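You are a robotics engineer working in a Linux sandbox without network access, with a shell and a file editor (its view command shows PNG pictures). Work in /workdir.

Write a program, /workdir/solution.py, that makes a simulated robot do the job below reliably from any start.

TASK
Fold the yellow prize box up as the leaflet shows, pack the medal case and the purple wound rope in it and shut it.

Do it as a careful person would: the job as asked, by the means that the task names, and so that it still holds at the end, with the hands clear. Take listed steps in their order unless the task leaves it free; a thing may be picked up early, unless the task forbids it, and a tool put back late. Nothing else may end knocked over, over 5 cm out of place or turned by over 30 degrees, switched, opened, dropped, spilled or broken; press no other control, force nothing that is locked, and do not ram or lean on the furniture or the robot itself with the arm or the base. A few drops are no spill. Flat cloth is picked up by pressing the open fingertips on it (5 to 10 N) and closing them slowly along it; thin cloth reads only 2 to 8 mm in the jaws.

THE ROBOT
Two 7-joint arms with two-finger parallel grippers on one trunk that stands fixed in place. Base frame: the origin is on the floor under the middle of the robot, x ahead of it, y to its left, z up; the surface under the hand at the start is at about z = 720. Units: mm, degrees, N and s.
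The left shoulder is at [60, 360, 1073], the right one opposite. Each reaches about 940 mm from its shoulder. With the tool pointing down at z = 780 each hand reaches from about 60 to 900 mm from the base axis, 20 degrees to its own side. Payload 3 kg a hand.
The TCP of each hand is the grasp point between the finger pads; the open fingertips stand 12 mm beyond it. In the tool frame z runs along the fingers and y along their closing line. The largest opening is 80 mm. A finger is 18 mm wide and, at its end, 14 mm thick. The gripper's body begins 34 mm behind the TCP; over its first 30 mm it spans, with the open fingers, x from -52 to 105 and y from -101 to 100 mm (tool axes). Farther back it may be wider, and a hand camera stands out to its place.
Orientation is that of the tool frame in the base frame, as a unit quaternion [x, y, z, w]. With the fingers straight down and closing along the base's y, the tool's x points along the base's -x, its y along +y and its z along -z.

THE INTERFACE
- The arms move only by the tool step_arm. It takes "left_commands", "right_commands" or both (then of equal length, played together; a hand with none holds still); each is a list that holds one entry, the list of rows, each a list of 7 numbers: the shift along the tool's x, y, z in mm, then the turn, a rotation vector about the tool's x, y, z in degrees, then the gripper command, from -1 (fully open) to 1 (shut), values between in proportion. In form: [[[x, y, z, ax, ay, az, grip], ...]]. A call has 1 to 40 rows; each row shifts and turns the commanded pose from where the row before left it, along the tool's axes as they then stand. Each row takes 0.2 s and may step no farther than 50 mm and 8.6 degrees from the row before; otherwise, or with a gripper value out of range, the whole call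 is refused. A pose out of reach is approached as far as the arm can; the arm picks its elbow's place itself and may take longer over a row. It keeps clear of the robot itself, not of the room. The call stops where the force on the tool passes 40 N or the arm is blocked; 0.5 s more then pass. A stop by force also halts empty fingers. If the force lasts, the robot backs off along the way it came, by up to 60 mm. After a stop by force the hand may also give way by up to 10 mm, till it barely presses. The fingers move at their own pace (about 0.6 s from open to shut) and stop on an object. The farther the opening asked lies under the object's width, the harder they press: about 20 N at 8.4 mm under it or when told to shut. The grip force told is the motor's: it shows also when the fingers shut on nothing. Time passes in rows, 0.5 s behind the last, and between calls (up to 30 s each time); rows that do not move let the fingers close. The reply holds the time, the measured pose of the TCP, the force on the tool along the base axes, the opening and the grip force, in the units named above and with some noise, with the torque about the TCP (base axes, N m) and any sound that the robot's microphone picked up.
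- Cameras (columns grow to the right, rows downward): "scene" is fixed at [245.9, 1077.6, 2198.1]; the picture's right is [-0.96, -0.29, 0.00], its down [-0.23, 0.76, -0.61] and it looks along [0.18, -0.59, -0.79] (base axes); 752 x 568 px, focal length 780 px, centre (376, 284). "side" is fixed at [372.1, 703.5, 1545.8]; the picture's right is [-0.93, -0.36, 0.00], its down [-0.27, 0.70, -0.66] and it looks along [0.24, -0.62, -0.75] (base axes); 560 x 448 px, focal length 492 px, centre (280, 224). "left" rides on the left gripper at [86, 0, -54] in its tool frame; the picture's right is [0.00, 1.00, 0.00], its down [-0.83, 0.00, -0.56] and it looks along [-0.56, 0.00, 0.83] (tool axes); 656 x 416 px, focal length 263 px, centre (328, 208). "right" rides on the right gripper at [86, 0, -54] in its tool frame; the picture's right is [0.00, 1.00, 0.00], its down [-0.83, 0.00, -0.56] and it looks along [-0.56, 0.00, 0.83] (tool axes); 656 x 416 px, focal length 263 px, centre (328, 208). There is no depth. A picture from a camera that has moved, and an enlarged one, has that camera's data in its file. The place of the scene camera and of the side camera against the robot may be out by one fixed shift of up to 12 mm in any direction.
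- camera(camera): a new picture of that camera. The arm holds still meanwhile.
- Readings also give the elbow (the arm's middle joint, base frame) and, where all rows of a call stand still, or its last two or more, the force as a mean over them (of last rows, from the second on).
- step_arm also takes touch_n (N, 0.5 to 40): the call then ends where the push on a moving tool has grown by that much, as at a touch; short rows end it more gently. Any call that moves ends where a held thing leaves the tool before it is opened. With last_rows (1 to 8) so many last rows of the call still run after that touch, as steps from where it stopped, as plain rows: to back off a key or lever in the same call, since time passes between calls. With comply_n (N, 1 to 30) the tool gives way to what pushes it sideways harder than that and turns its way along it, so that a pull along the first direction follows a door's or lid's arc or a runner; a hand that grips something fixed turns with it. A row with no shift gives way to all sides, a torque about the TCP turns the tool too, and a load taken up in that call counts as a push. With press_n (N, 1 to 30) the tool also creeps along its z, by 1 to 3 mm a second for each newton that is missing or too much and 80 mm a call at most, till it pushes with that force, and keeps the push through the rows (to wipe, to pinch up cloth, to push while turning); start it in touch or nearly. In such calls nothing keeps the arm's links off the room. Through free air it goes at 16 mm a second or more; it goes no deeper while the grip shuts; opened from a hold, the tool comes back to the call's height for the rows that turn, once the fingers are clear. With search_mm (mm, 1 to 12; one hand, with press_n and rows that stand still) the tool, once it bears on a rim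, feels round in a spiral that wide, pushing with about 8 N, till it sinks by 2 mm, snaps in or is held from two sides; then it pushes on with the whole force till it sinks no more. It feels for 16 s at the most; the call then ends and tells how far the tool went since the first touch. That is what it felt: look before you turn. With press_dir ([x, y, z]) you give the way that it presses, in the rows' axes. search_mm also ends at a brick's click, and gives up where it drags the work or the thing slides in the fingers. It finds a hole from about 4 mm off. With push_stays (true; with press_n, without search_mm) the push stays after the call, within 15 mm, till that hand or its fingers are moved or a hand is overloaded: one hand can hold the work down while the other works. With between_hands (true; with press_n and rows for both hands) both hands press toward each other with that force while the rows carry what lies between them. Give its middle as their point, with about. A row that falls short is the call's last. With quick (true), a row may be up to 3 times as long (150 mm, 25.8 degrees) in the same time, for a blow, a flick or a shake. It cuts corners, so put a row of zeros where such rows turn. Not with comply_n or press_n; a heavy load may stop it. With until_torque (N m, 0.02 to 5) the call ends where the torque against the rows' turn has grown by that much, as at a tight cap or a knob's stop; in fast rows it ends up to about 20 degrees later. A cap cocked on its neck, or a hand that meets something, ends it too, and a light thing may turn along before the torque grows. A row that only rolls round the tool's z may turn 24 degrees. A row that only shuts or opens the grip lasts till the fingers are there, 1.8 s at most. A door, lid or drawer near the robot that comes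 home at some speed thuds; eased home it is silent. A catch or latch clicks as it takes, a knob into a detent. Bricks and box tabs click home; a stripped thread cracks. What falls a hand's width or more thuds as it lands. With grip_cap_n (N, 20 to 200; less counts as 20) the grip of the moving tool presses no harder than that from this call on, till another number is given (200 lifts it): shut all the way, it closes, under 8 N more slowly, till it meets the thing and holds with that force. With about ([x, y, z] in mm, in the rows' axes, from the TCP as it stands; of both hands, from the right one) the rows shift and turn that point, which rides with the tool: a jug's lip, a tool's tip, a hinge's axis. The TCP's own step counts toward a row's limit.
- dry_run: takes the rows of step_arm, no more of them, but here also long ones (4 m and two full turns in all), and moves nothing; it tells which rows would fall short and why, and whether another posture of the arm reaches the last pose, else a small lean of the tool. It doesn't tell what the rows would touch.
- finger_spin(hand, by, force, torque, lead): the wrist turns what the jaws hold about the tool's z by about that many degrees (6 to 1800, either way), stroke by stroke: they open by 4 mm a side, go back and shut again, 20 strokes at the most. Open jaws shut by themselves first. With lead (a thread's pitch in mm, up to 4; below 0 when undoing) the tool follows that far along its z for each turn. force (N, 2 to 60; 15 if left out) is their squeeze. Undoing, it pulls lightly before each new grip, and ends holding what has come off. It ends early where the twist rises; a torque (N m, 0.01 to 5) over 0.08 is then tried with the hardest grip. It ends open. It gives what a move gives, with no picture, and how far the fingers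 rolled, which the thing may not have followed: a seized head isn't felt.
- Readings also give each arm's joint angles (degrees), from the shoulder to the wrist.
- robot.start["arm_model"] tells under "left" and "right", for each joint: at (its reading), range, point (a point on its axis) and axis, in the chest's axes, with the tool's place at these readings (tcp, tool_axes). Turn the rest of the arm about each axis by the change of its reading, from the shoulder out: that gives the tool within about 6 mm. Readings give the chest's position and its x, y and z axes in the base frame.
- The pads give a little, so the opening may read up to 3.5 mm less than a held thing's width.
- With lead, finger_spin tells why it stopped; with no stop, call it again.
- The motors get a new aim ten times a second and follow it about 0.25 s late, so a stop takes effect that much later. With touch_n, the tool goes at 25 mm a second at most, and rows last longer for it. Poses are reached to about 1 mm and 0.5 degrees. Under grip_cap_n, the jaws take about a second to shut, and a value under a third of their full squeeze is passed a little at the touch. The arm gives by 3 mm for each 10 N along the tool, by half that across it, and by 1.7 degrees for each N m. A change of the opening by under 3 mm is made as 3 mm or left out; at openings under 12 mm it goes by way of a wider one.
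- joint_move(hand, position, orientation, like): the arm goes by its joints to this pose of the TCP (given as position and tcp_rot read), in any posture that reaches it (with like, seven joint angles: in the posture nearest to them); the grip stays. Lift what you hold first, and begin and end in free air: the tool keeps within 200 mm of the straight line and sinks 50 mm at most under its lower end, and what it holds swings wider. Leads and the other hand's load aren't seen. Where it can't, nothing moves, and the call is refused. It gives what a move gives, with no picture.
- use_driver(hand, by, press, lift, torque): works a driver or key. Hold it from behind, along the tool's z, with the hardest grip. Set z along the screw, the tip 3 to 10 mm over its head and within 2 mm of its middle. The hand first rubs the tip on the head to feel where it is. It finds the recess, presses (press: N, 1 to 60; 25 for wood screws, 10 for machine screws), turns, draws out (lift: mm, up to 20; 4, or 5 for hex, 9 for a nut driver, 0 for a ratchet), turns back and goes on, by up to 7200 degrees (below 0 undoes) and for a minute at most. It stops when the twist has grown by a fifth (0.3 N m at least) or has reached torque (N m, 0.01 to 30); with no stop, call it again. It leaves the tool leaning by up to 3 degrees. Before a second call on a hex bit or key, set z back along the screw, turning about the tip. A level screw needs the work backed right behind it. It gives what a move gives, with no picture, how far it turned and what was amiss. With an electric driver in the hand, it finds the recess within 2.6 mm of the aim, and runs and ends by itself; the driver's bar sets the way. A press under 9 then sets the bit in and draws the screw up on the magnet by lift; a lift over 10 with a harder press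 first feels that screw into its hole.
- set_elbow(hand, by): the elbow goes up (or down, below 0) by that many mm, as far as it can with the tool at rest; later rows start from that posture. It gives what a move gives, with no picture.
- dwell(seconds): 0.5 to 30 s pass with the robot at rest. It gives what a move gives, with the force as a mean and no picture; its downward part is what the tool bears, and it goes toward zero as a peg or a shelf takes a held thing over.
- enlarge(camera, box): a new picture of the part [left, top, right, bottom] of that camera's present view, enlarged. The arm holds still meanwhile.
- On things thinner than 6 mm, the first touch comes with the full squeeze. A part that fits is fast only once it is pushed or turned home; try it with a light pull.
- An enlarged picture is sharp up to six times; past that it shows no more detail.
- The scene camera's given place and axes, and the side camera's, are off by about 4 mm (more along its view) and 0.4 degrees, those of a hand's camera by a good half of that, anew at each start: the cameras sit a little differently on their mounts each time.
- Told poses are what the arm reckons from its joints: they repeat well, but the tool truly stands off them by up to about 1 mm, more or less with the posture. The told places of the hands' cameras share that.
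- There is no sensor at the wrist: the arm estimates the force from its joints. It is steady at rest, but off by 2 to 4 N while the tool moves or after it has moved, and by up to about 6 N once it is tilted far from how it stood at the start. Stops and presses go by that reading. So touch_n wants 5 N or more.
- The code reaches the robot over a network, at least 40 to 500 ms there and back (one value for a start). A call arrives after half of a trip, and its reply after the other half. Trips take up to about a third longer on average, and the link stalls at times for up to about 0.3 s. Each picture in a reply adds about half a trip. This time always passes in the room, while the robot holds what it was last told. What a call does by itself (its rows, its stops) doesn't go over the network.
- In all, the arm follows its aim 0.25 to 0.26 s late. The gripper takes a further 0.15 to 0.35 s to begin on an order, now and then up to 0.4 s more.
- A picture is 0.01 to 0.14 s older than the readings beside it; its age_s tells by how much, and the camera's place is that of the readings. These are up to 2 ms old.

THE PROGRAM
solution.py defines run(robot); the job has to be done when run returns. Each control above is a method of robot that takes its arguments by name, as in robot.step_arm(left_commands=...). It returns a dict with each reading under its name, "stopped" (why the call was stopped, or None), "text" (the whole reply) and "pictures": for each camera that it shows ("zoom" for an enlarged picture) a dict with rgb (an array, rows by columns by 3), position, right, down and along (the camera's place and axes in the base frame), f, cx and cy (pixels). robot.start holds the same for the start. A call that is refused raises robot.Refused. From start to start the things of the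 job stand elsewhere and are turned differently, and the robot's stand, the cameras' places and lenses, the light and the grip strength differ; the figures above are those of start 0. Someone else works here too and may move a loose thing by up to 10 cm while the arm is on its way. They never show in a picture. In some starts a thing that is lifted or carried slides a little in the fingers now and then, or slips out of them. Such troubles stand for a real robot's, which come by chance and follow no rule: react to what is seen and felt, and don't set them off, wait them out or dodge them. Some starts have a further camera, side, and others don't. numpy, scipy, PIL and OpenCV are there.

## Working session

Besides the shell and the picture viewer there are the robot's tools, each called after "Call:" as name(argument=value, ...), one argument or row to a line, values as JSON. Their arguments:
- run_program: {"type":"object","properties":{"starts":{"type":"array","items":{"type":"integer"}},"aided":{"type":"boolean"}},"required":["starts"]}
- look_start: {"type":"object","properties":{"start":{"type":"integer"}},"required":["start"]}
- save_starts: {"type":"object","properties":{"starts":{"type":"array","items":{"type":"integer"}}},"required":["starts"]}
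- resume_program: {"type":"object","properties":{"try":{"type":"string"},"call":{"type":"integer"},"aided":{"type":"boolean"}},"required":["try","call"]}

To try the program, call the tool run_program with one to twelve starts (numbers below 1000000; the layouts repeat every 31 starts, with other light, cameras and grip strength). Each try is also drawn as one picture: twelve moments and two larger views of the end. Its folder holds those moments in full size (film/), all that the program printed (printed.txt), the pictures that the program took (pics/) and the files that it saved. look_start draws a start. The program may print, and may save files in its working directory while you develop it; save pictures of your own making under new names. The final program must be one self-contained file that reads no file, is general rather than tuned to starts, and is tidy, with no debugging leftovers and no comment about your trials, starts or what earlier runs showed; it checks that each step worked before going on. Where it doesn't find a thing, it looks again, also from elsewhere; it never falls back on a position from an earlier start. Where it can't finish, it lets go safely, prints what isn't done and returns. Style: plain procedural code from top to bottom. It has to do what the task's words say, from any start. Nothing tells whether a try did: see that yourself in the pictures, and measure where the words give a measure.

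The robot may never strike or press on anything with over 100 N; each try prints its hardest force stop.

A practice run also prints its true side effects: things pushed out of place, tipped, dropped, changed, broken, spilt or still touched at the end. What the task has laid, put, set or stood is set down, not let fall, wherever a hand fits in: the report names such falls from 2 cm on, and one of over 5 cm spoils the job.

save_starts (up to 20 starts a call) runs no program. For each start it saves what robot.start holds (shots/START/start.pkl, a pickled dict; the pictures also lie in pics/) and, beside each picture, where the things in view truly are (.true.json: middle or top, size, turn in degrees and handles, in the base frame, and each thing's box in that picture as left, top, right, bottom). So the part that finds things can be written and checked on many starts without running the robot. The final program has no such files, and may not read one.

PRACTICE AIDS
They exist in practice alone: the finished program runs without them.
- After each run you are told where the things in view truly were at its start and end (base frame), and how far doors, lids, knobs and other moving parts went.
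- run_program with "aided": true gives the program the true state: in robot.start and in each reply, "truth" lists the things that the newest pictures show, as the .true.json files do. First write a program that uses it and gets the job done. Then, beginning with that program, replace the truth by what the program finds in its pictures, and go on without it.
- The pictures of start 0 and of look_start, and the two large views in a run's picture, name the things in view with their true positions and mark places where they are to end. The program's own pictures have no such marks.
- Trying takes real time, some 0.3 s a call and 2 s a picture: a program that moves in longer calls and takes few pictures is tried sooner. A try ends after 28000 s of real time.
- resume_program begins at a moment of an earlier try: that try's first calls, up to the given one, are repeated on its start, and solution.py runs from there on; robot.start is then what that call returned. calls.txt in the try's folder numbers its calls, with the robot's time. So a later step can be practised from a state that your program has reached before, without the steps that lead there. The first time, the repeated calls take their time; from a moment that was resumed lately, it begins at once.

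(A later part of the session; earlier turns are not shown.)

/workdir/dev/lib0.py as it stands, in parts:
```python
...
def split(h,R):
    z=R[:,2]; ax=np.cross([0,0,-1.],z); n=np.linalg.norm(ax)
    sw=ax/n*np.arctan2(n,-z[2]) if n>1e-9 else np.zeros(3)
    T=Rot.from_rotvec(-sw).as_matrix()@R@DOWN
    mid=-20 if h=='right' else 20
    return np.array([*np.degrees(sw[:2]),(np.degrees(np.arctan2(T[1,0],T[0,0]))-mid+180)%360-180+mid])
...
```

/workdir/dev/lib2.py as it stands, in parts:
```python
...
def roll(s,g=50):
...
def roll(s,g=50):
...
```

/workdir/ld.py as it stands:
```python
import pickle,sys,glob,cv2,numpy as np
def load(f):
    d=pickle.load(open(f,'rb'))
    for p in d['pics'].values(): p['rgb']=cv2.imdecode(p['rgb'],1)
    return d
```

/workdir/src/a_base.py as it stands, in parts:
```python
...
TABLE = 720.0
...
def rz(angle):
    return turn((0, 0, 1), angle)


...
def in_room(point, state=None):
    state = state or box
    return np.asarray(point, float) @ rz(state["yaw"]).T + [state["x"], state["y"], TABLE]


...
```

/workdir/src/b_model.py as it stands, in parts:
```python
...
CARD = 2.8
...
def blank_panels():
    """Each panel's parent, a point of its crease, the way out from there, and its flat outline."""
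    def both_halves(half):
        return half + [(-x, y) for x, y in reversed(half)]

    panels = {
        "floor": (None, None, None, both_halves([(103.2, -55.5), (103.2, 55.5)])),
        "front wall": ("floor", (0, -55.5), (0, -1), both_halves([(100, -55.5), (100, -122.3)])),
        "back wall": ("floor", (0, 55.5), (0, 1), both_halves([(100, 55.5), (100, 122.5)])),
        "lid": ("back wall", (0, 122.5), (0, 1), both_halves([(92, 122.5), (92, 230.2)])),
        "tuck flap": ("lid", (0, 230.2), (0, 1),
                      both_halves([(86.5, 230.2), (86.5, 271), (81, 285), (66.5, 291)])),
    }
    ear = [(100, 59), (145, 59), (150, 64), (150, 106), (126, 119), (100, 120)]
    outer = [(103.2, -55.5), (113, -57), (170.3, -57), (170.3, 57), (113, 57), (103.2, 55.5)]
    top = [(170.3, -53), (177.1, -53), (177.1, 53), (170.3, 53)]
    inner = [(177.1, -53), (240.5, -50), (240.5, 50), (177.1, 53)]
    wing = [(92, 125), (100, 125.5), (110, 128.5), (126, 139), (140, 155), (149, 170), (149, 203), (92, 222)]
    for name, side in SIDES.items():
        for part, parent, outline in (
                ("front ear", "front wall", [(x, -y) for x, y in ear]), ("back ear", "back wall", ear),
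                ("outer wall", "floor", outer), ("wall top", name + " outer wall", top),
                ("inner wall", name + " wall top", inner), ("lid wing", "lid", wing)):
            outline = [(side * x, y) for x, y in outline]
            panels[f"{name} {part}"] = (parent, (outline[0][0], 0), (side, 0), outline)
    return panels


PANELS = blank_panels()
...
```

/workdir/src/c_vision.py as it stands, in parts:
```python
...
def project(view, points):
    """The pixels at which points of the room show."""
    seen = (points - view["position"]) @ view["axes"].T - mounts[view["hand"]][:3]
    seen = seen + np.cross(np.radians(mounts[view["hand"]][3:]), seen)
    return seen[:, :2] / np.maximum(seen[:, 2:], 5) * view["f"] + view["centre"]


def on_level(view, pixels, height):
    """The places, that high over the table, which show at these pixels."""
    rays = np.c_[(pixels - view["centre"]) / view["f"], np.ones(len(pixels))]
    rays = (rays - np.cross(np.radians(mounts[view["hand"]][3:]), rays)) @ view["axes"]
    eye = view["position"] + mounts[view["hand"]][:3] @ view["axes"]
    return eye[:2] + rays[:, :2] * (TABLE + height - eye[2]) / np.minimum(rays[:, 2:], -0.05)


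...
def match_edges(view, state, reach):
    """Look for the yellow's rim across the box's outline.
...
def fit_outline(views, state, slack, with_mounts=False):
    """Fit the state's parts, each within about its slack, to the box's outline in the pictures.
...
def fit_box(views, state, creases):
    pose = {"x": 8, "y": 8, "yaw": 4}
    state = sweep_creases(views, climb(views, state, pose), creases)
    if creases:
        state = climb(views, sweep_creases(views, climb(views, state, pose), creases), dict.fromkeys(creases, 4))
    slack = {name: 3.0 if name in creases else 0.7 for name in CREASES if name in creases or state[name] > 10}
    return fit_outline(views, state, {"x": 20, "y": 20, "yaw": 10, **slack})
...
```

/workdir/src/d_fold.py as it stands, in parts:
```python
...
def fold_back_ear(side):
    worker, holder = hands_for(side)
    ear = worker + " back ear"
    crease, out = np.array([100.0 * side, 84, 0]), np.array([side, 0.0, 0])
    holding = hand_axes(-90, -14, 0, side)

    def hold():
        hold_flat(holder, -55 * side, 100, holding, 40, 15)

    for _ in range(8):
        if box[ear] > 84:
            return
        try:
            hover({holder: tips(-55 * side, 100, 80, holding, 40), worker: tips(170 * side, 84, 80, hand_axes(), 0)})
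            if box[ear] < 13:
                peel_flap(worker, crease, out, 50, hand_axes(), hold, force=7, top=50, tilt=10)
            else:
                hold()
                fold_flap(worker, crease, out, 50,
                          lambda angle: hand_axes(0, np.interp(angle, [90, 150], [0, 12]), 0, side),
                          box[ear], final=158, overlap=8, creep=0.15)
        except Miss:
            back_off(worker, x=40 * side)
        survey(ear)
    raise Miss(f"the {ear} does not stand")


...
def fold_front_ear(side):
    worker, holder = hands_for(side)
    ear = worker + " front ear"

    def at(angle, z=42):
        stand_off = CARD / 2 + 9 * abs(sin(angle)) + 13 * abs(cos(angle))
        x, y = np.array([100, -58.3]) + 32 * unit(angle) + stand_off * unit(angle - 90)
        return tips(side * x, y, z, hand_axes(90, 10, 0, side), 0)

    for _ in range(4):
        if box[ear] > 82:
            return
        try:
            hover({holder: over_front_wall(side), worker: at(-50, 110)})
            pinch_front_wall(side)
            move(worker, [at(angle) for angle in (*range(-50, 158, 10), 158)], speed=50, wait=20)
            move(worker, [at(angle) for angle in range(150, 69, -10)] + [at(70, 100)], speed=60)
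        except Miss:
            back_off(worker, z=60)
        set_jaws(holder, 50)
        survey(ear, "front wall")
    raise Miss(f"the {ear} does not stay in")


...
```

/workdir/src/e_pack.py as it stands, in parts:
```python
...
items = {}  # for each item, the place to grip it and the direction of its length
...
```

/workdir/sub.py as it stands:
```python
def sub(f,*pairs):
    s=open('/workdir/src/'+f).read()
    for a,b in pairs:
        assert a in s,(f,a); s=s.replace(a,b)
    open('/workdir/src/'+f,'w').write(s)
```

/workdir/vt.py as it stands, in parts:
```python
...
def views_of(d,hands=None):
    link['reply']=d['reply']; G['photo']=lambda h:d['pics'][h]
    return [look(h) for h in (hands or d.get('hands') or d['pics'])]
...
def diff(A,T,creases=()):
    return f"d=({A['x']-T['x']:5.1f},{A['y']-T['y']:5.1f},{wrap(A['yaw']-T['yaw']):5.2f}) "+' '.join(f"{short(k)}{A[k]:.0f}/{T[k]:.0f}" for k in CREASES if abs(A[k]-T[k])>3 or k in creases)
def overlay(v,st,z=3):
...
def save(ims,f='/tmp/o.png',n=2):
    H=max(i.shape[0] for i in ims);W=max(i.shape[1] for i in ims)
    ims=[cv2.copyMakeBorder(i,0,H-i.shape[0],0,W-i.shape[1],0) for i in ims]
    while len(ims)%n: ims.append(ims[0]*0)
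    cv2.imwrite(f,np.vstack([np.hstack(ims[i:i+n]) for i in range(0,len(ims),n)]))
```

View /tmp/o.png

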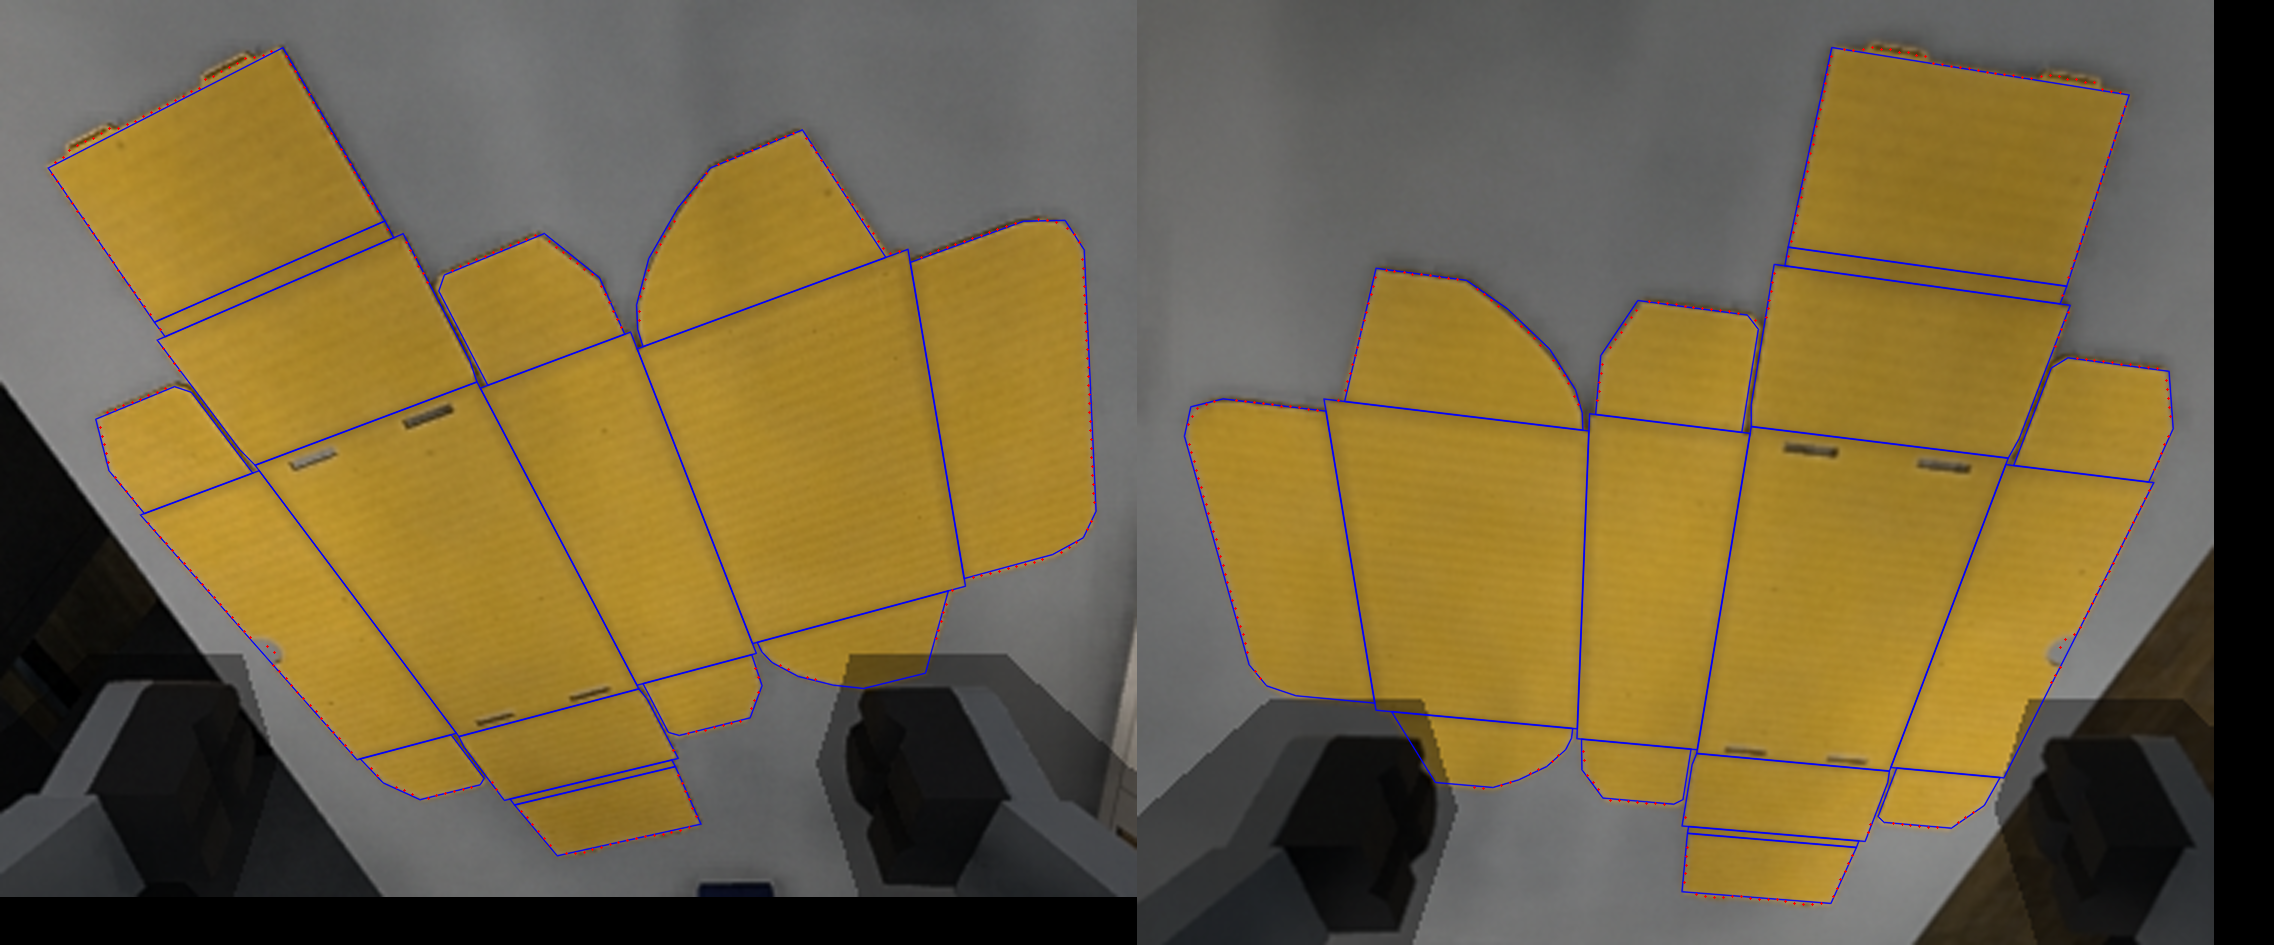

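```bash
cd /workdir && cat > v2.py <<'E'
from vt import *
run=sys.argv[1]
D=[load(f) for f in sorted(glob.glob(run+'/d*.pkl'))]
V=[v for d in D[:3] for v in views_of(d)]
T=D[0]['true']
s3,q=fit_outline(V,T,{'x':20,'y':20,'yaw':10},True); print(diff(s3,T),q,mounts)
if len(sys.argv)>2:
    from collections import defaultdict
    R=defaultdict(list)
    F=V+[v for d in D[5:13] for v in views_of(d)]; S=[s3]*6
    for d in D[5:13]: S+=[fit_outline(views_of(d),d['true'],{'x':20,'y':20,'yaw':10})[0]]*2
    for v,s in zip(F,S):
        m,_=match_edges(v,s,3)
        for n,(p,q,nr) in m.items():
            w=on_level(v,q,CARD); b=(np.c_[w,np.full(len(w),TABLE)]-[s['x'],s['y'],TABLE])@rz(s['yaw'])
            o=np.array(PANELS[n][3],float)
            for a,c in zip(p,b):
                e=np.roll(o,-1,0)-o; nn=e[:,::-1]*[1,-1]/np.linalg.norm(e,axis=1)[:,None]; nn*=np.sign(((o-o.mean(0))*nn).sum(1))[:,None]
                k=np.abs(((a[:2]-o)*nn).sum(1)).argmin()
                eye=(v['position']-in_room((0,0,0),s))@rz(s['yaw'])-a; facing=eye[:2]@nn[k]/np.linalg.norm(eye)
                A,B=o[k],o[(k+1)%len(o)]; t=(a[:2]-A)@(B-A)/((B-A)@(B-A))
                key=(n.replace('left ','').replace('right ','').replace('front ear','ear').replace('back ear','ear'),*sorted([tuple(np.abs(A).tolist()),tuple(np.abs(B).tolist())]))
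                if tuple(np.abs(A))>tuple(np.abs(B)): t=1-t
                R[key].append(((c[:2]-a[:2])@nn[k],facing,t))
    for k in sorted(R):
        r=np.array(R[k]); f=lambda m: f"{np.median(r[m,0]):5.2f}" if m.sum()>3 else '  -  '
        print(k,len(r),'away',f(r[:,1]<0.1),'facing',f(r[:,1]>0.1),'t<.5',f(r[:,2]<.5),'t>.5',f(r[:,2]>.5))
    sys.exit()
for i,d in enumerate(D,1):
    if d['kind']!='box' or i<4: continue
    v=views_of(d); t=time.time(); s,q=fit_box(v,d['prior'],d['creases'])
    print(i,d['where'],f"q={q:.2f} t={time.time()-t:.1f}",diff(s,d['true'],d['creases']))
E
python3 v2.py runs/094_start18; python3 v2.py runs/094_start18 e
```

```text
d=(  0.5,  0.5,-0.17)  0.945819397993311 {'left': array([ 0.65,  2.78,  0.58, -0.31,  0.28, -0.04]), 'right': array([-0.2 ,  1.79,  1.57, -0.04, -0.05, -0.05])}
6  q=0.94 t=0.1 d=(  0.8,  1.0,-0.18) 
7 slide_blank q=0.94 t=0.2 d=(  0.3,  1.0,-0.17) 
8 slide_blank q=0.95 t=0.1 d=(  0.2,  0.4,-0.20) 
9 slide_blank q=0.94 t=0.3 d=(  0.5,  0.7,-0.08) 
10 slide_blank q=0.95 t=0.2 d=(  0.1,  0.7,-0.15) 
11 slide_blank q=0.95 t=0.2 d=( -0.4,  0.5,-0.20) 
12 slide_blank q=0.93 t=0.2 d=( -0.7,  0.5,-0.25) 
13 raise_front_wall q=0.94 t=0.3 d=( -0.4,  0.5,-0.21) fw-1/0
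14 raise_front_wall q=0.94 t=0.3 d=( -0.1,  0.5,-0.17) fw3/4
15 raise_front_wall q=0.94 t=0.3 d=( -0.3,  0.5,-0.20) fw17/17
16 raise_front_wall q=0.86 t=0.4 d=( -0.4,  0.3,-0.19) fw87/88 lfe0/-20 rfe0/-20
17 carry_blank q=0.09 t=0.6 d=(151.9,-59.5,127.74) fw128/88
18 fold_back_ear q=0.95 t=0.3 d=(  0.4,  0.3,-0.24) rbe17/18
19 fold_back_ear q=0.94 t=0.3 d=(  0.4,  0.7,-0.19) rbe92/93
20 fold_back_ear q=0.94 t=0.3 d=(  0.6,  1.2,-0.22) lbe18/19
21 fold_back_ear q=0.95 t=0.3 d=(  0.6,  0.8,-0.22) lbe92/92
22 fold_front_ear q=0.94 t=0.5 d=(  0.3,  0.8,-0.23) fw85/86 rfe90/93
23 fold_front_ear q=0.92 t=0.5 d=(  0.7,  0.9,-0.21) fw85/86 lfe100/95
24 crease_side_flap q=0.93 t=0.5 d=(  0.7,  1.2,-0.19) fw85/86 row26/26
25 crease_side_flap q=0.94 t=0.5 d=(  0.6,  0.2,-0.22) fw85/86 low26/25
26 build_first_side q=0.90 t=0.2 d=(  0.6, -1.5,-0.15) bw86/86 lbe92/89
27 build_first_side q=0.97 t=0.4 d=(  1.2,  1.0,-0.24) bw86/90 low21/23
28 build_second_side q=0.88 t=0.2 d=(  0.3,  1.1,-0.29) 
29 build_second_side q=0.93 t=0.5 d=( -0.2, -0.3,-0.30) l1/-0
31 pack q=0.95 t=0.3 d=(  0.4, -0.2,-0.05) 
33 pack q=0.95 t=0.3 d=(  0.2,  0.1,-0.05) 
34 turn_hands_level q=0.86 t=0.3 d=( -0.0,  1.1, 0.06) 
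35 fold_wing q=0.85 t=0.9 d=( -2.0,  0.5,-0.71) l1/-0 rlwg98/96
36 fold_wing q=0.85 t=1.0 d=( -1.8,  1.5,-0.25) l1/-0 llwg94/96 rwt88/93 riw92/87
37 crease_tuck_flap q=0.93 t=0.9 d=( -1.2,  1.3,-0.15) l2/-0 tf44/44
38 shut_lid q=0.98 t=0.8 d=( -1.5,  1.0,-0.08) l88/87 tf105/90
39 shut_lid q=1.00 t=0.6 d=( -0.4,  0.8,-0.27) l94/87
40 shut_lid q=1.00 t=0.8 d=( -0.8,  1.0,-0.18) l94/87 tf90/90
41 shut_lid q=1.00 t=0.6 d=( -0.8,  1.0,-0.15) l94/87
42 shut_lid q=1.00 t=0.8 d=( -0.9,  1.5,-0.29) l93/87 tf90/90
43 shut_lid q=1.00 t=0.7 d=( -1.1,  0.9,-0.47) l93/87
d=(  0.5,  0.5,-0.17)  0.945819397993311 {'left': array([ 0.65,  2.78,  0.58, -0.31,  0.28, -0.04]), 'right': array([-0.2 ,  1.79,  1.57, -0.04, -0.05, -0.05])}
('ear', (100.0, 120.0), (126.0, 119.0)) 238 away -0.33 facing -0.10 t<.5 -0.06 t>.5 -0.39
('ear', (126.0, 119.0), (150.0, 106.0)) 320 away -0.88 facing -0.71 t<.5 -0.76 t>.5 -0.89
('ear', (145.0, 59.0), (150.0, 64.0)) 1 away   -   facing   -   t<.5   -   t>.5   -  
('ear', (150.0, 64.0), (150.0, 106.0)) 552 away  1.12 facing  0.69 t<.5  0.88 t>.5  0.86
('front wall', (100.0, 122.3), (100.0, 122.3)) 731 away -0.32 facing -0.15 t<.5 -0.21 t>.5 -0.17
('inner wall', (177.1, 53.0), (240.5, 50.0)) 912 away -0.34 facing -0.16 t<.5 -0.31 t>.5 -0.19
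('inner wall', (240.5, 50.0), (240.5, 50.0)) 715 away  1.71 facing  1.51 t<.5  1.70 t>.5  1.63
('lid', (92.0, 122.5), (92.0, 230.2)) 26 away  0.55 facing  0.56 t<.5   -   t>.5  0.56
('lid', (92.0, 230.2), (92.0, 230.2)) 1 away   -   facing   -   t<.5   -   t>.5   -  
('lid wing', (92.0, 222.0), (149.0, 203.0)) 392 away  0.24 facing  0.40 t<.5  0.65 t>.5  0.09
('lid wing', (100.0, 125.5), (110.0, 128.5)) 4 away   -   facing   -   t<.5   -   t>.5   -  
('lid wing', (110.0, 128.5), (126.0, 139.0)) 89 away -0.89 facing -1.01 t<.5 -0.97 t>.5 -1.01
('lid wing', (126.0, 139.0), (140.0, 155.0)) 108 away -0.82 facing -1.18 t<.5 -1.07 t>.5 -0.98
('lid wing', (140.0, 155.0), (149.0, 170.0)) 83 away  0.03 facing -0.60 t<.5 -0.67 t>.5 -0.10
('lid wing', (149.0, 170.0), (149.0, 203.0)) 188 away  0.67 facing  0.13 t<.5  0.42 t>.5  0.30
('outer wall', (113.0, 57.0), (170.3, 57.0)) 229 away -0.27 facing -0.03 t<.5   -   t>.5 -0.16
('tuck flap', (66.5, 291.0), (66.5, 291.0)) 462 away -0.94 facing   -   t<.5 -0.96 t>.5 -0.93
('tuck flap', (66.5, 291.0), (81.0, 285.0)) 63 away -0.15 facing   -   t<.5 -0.14 t>.5 -0.21
('tuck flap', (81.0, 285.0), (86.5, 271.0)) 59 away  0.43 facing  0.10 t<.5  0.11 t>.5  0.44
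('tuck flap', (86.5, 230.2), (86.5, 271.0)) 253 away  0.45 facing  0.37 t<.5  0.43 t>.5  0.34
('wall top', (170.3, 53.0), (177.1, 53.0)) 10 away -0.54 facing   -   t<.5   -   t>.5 -0.58
```

```bash
cd /workdir && python3 - <<'E'
from sub import sub
sub('b_model.py',("[(86.5, 230.2), (86.5, 271), (81, 285), (66.5, 291)]","[(86.8, 230.2), (86.8, 271), (81.2, 285), (66.5, 290.2)]"),
("[(100, 59), (145, 59), (150, 64), (150, 106), (126, 119), (100, 120)]","[(100, 59), (145, 59), (150.8, 64), (150.8, 104.6), (125.4, 118.5), (100, 120)]"),
("(240.5, -50), (240.5, 50)","(241.6, -49.8), (241.6, 49.8)"),
("(110, 128.5), (126, 139), (140, 155), (149, 170), (149, 203), (92, 222)]","(110, 129.6), (125.4, 139.8), (139.3, 155.5), (149.3, 170.5),\n            (149.3, 202.8), (92, 222.8)]"))
E
python3 v2.py runs/094_start18 | tail -18
cat > v3.py <<'E'
from vt import *
run=sys.argv[1]
D={i:load(f) for i,f in enumerate(sorted(glob.glob(run+'/d*.pkl')),1) if i<4 or str(i) in sys.argv[2].split(',')}
V=[v for i in (1,2,3) for v in views_of(D[i])]
fit_outline(V,D[1]['true'],{'x':20,'y':20,'yaw':10},True)
ims=[]
for i in sys.argv[2].split(','):
    d=D[int(i)]; v=views_of(d); s,q=fit_box(v,d['prior'],d['creases']); print(diff(s,d['true'],d['creases']),q)
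    ims+=[overlay(a,d['true'] if len(sys.argv)>3 else s,4) for a in v]
save(ims,n=3)
E
python3 v3.py runs/094_start18 35,37,39
```

```text
24 crease_side_flap q=0.96 t=0.5 d=(  0.5,  0.6,-0.15) fw85/86 row26/26
25 crease_side_flap q=0.98 t=0.5 d=(  0.5,  0.2,-0.21) fw85/86 low26/25
26 build_first_side q=0.94 t=0.2 d=(  0.4, -1.0,-0.16) bw86/86 lbe92/89
27 build_first_side q=0.98 t=0.4 d=(  0.8,  0.4,-0.26) bw86/90 low22/23
28 build_second_side q=0.90 t=0.2 d=(  0.0,  0.5,-0.26) 
29 build_second_side q=0.94 t=0.4 d=( -0.6, -0.4,-0.24) l0/-0
31 pack q=0.99 t=0.2 d=( -0.2, -0.0,-0.01) 
33 pack q=0.98 t=0.2 d=( -0.4, -0.1,-0.02) 
34 turn_hands_level q=0.93 t=0.2 d=(  0.4,  1.3, 0.03) 
35 fold_wing q=0.82 t=0.7 d=( -2.0,  0.5,-0.72) l1/-0 rlwg101/96
36 fold_wing q=0.92 t=0.9 d=( -1.6,  1.9,-0.08) l1/-0 llwg94/96 rwt87/93 riw92/87
37 crease_tuck_flap q=0.93 t=0.9 d=( -1.1,  1.7,-0.15) l2/-0 tf44/44
38 shut_lid q=0.98 t=1.0 d=( -0.7,  1.2,-0.57) l89/87 tf90/90
39 shut_lid q=0.99 t=0.5 d=( -0.8,  0.6,-0.24) l94/87
40 shut_lid q=0.99 t=0.9 d=( -0.2,  0.9,-0.19) l93/87 tf90/90
41 shut_lid q=1.00 t=0.8 d=( -0.7,  1.5,-0.14) l94/87
42 shut_lid q=0.85 t=0.9 d=( -0.9,  2.0,-0.34) l93/87 tf90/90
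43 shut_lid q=0.98 t=0.5 d=( -0.9,  1.6,-0.50) l93/87
d=( -2.0,  0.5,-0.72) l1/-0 rlwg101/96 0.8218390804597702
d=( -1.1,  1.7,-0.15) l2/-0 tf44/44 0.927710843373494
d=( -0.8,  0.6,-0.24) l94/87 0.9940828402366864
```

View /tmp/o.png

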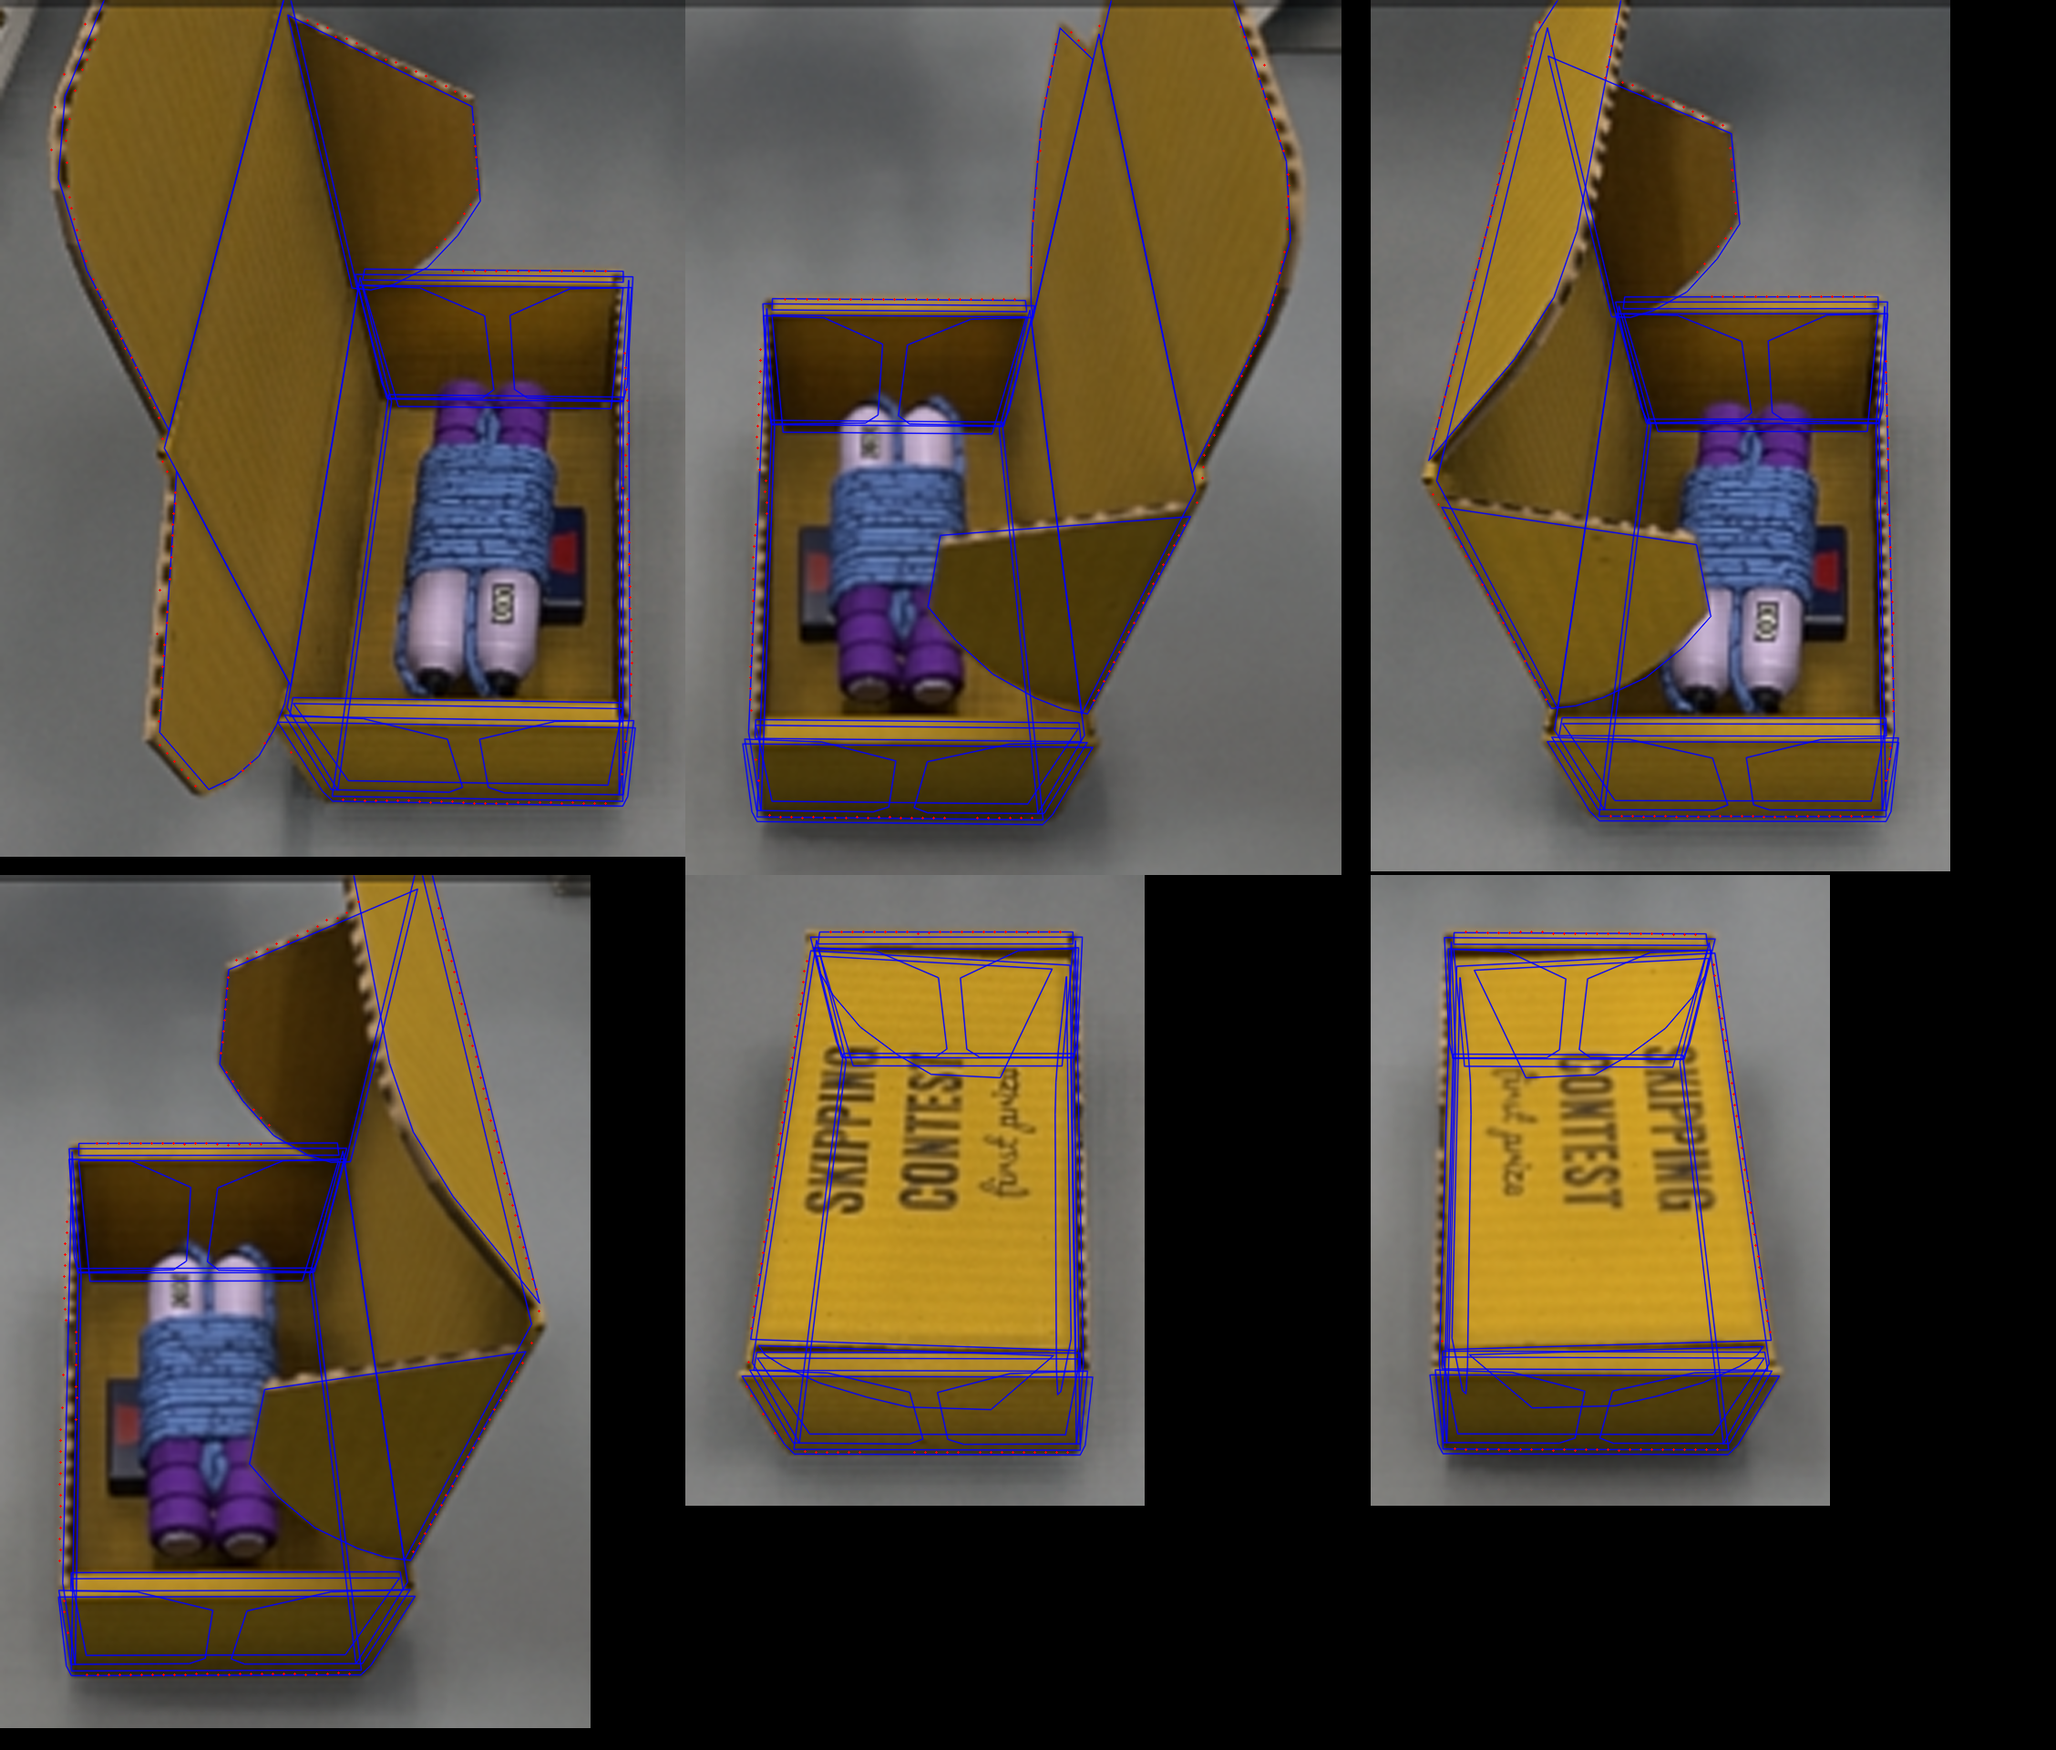

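```bash
cd /workdir && ls shots/0 shots/0/pics; python3 - <<'E'
import json,pickle,cv2,numpy as np,glob
t=json.load(open(glob.glob('shots/0/pics/*right.true.json')[0])); print(type(t), (t if isinstance(t,list) else t.get('things',t))[0])
ims=[]
for s in range(31):
    S=pickle.load(open(f'shots/{s}/start.pkl','rb'))
    for h in ('left','right'):
        t=json.load(open(glob.glob(f'shots/{s}/pics/*{h}.true.json')[0])); t=t if isinstance(t,list) else t['things']
        for x in t:
            if x['name'] in('medal case','purple wound rope'):
                b=[v for k,v in x.items() if 'box' in k][0]
                if b[0]>2 and b[1]>2 and b[2]<654 and b[3]<300:
                    cx,cy=(b[0]+b[2])//2,(b[1]+b[3])//2
                    im=cv2.getRectSubPix(S['pictures'][h]['rgb'],(130,130),(float(cx),float(cy))); ims.append(im[:,:,::-1])
while len(ims)%12: ims.append(ims[0]*0)
cv2.imwrite('/tmp/o.png',np.vstack([np.hstack(ims[i:i+12]) for i in range(0,len(ims),12)]))
E
```

```text
shots/0:
pics
start.pkl

shots/0/pics:
000_left.json
000_left.png
000_left.true.json
000_right.json
000_right.png
000_right.true.json
000_scene.json
000_scene.png
000_scene.true.json
000_side.json
000_side.png
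000_side.true.json
<class 'dict'> {'name': 'yellow prize box', 'centre': [582.0, 120.0, 721.0], 'size': [206.0, 111.0, 3.0], 'yaw': -52.0, 'tilt': 0, 'foot_top_z': [720.0, 723.0], 'box': [397, 19, 597, 201]}Traceback (most recent call last):
  File "<stdin>", line 10, in <module>
IndexError: list index out of range
```

View /tmp/o.png

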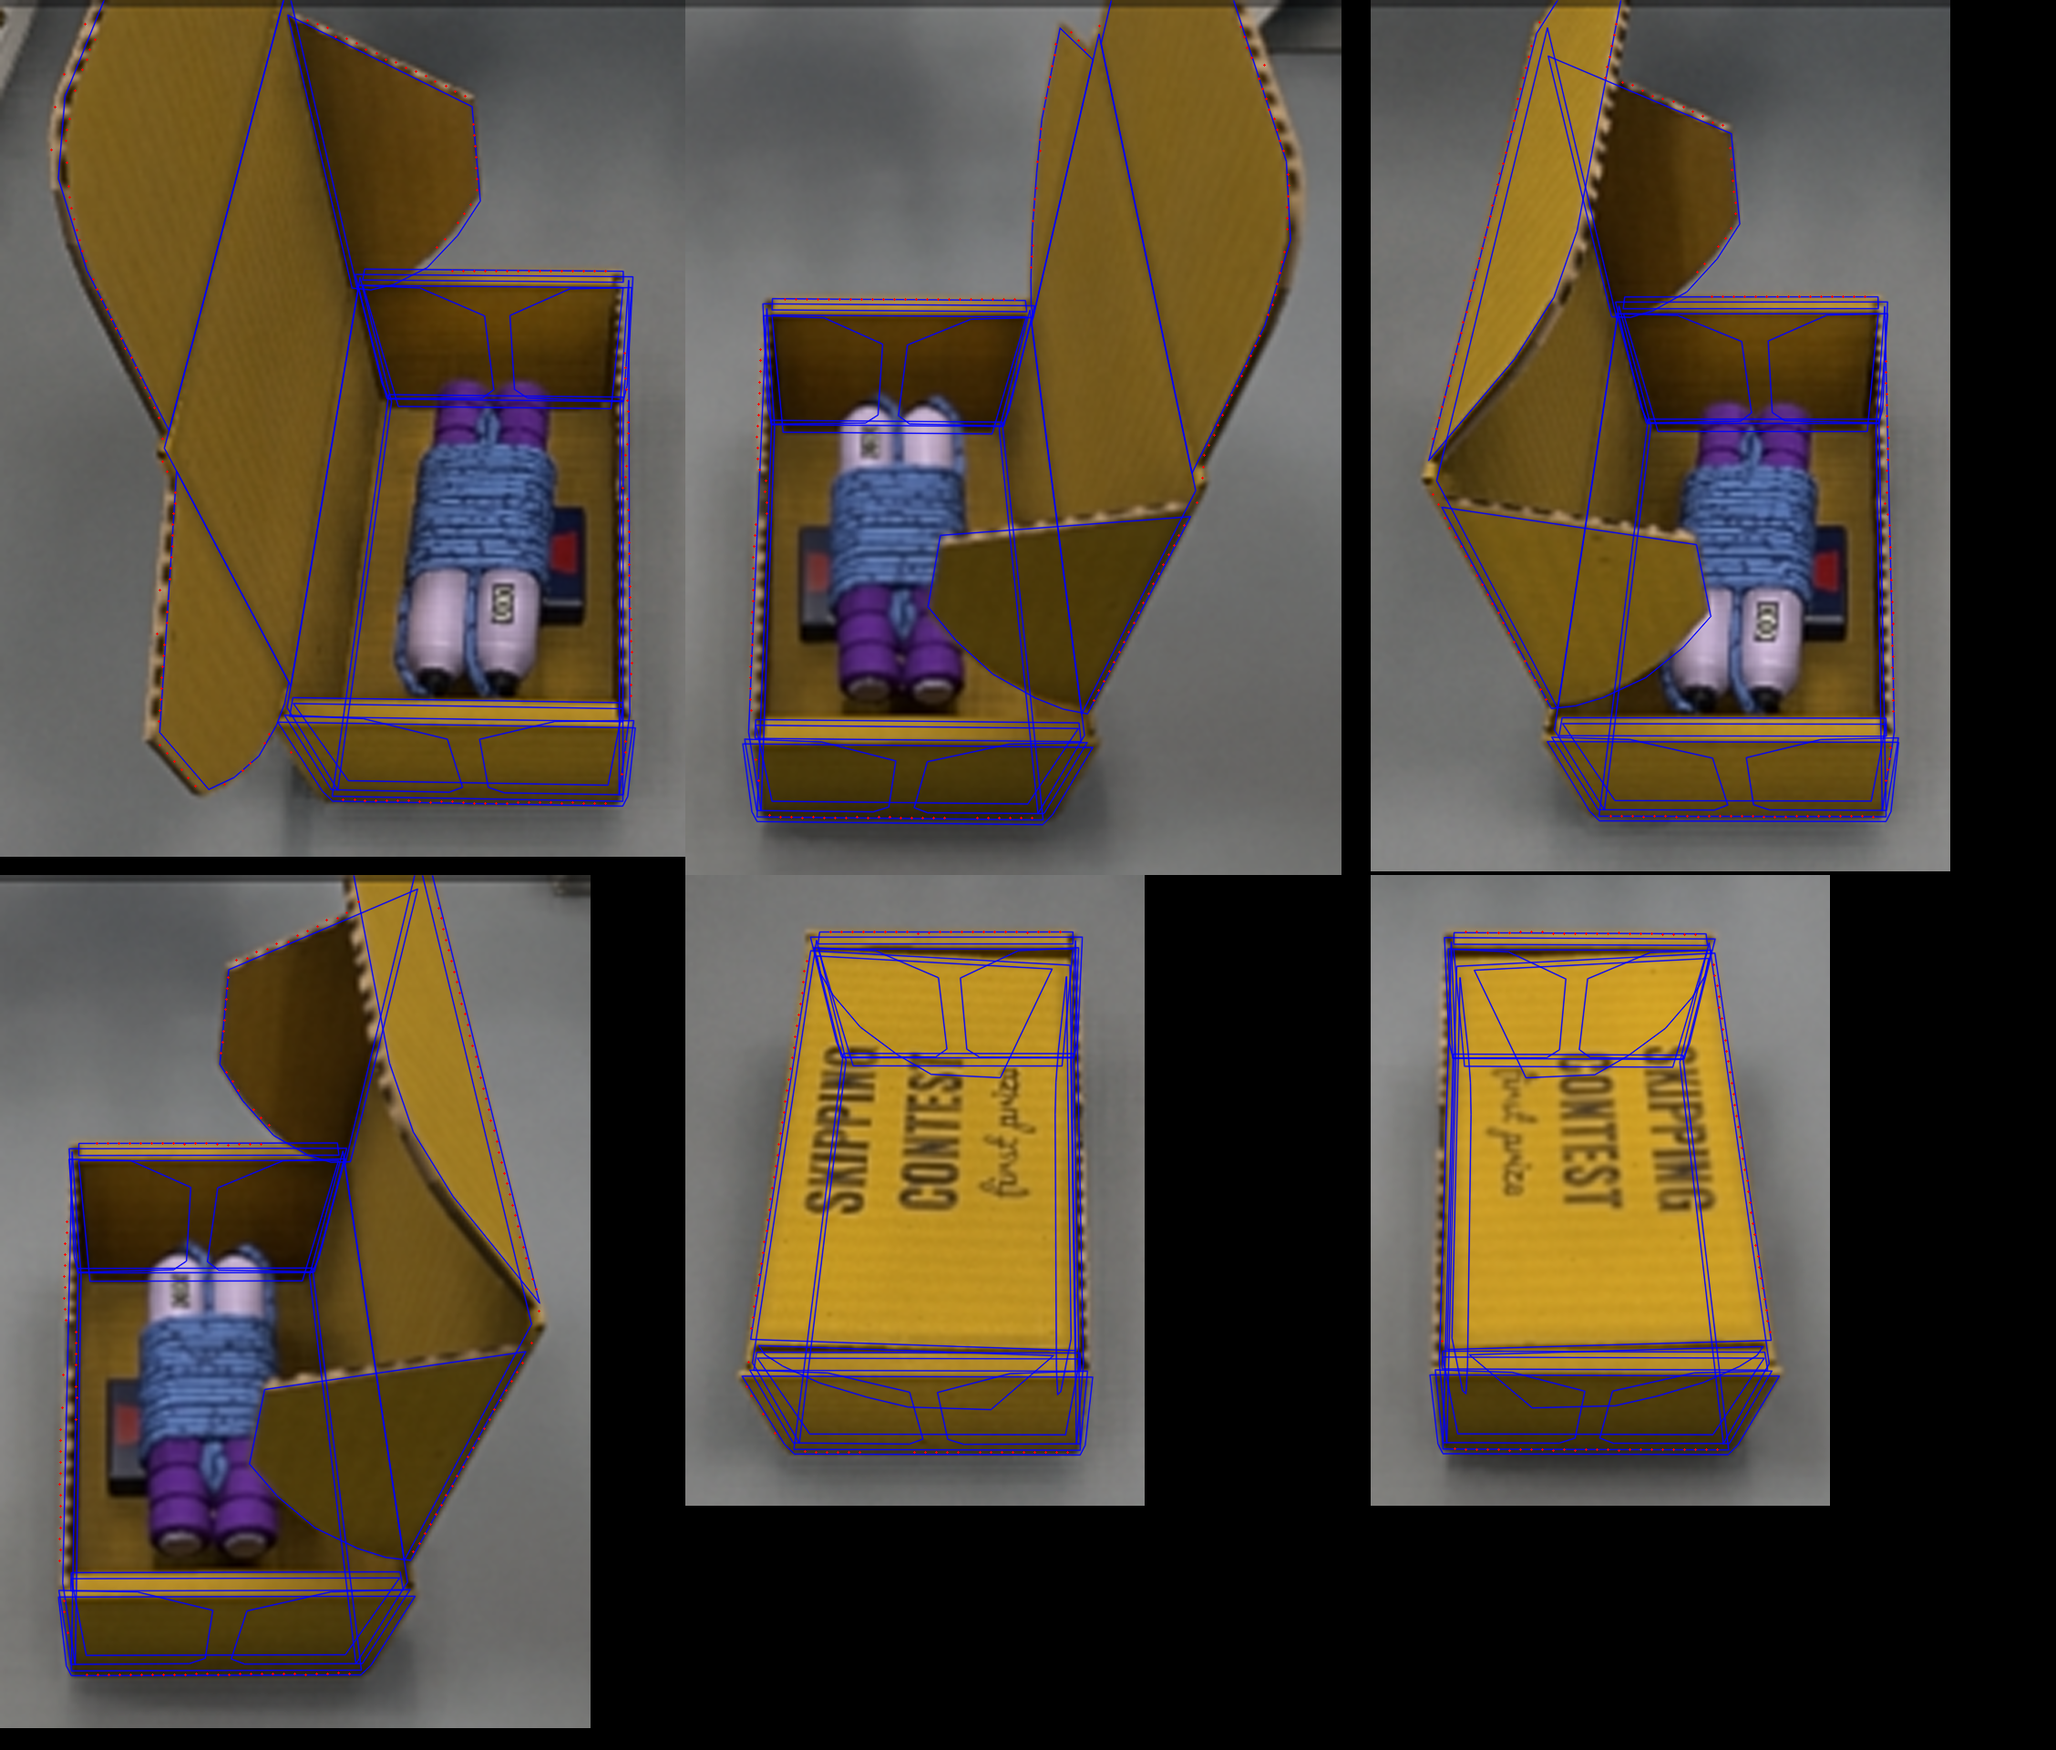

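```bash
cd /workdir && python3 - <<'E'
import json,pickle,cv2,numpy as np,glob
ims=[]
for s in range(31):
    S=pickle.load(open(f'shots/{s}/start.pkl','rb'))
    for h in ('left','right'):
        t=json.load(open(glob.glob(f'shots/{s}/pics/*{h}.true.json')[0])); t=t if isinstance(t,list) else t['things']
        for x in t:
            if x['name'] in('medal case','purple wound rope') and 'box' in x:
                b=x['box']
                if b[0]>2 and b[1]>2 and b[2]<654 and b[3]<300:
                    cx,cy=(b[0]+b[2])//2,(b[1]+b[3])//2
                    im=cv2.getRectSubPix(S['pictures'][h]['rgb'],(120,120),(float(cx),float(cy))); ims.append(im[:,:,::-1])
while len(ims)%12: ims.append(ims[0]*0)
cv2.imwrite('/tmp/o2.png',np.vstack([np.hstack(ims[i:i+12]) for i in range(0,len(ims),12)])); print(len(ims))
E
```

```text
60
```

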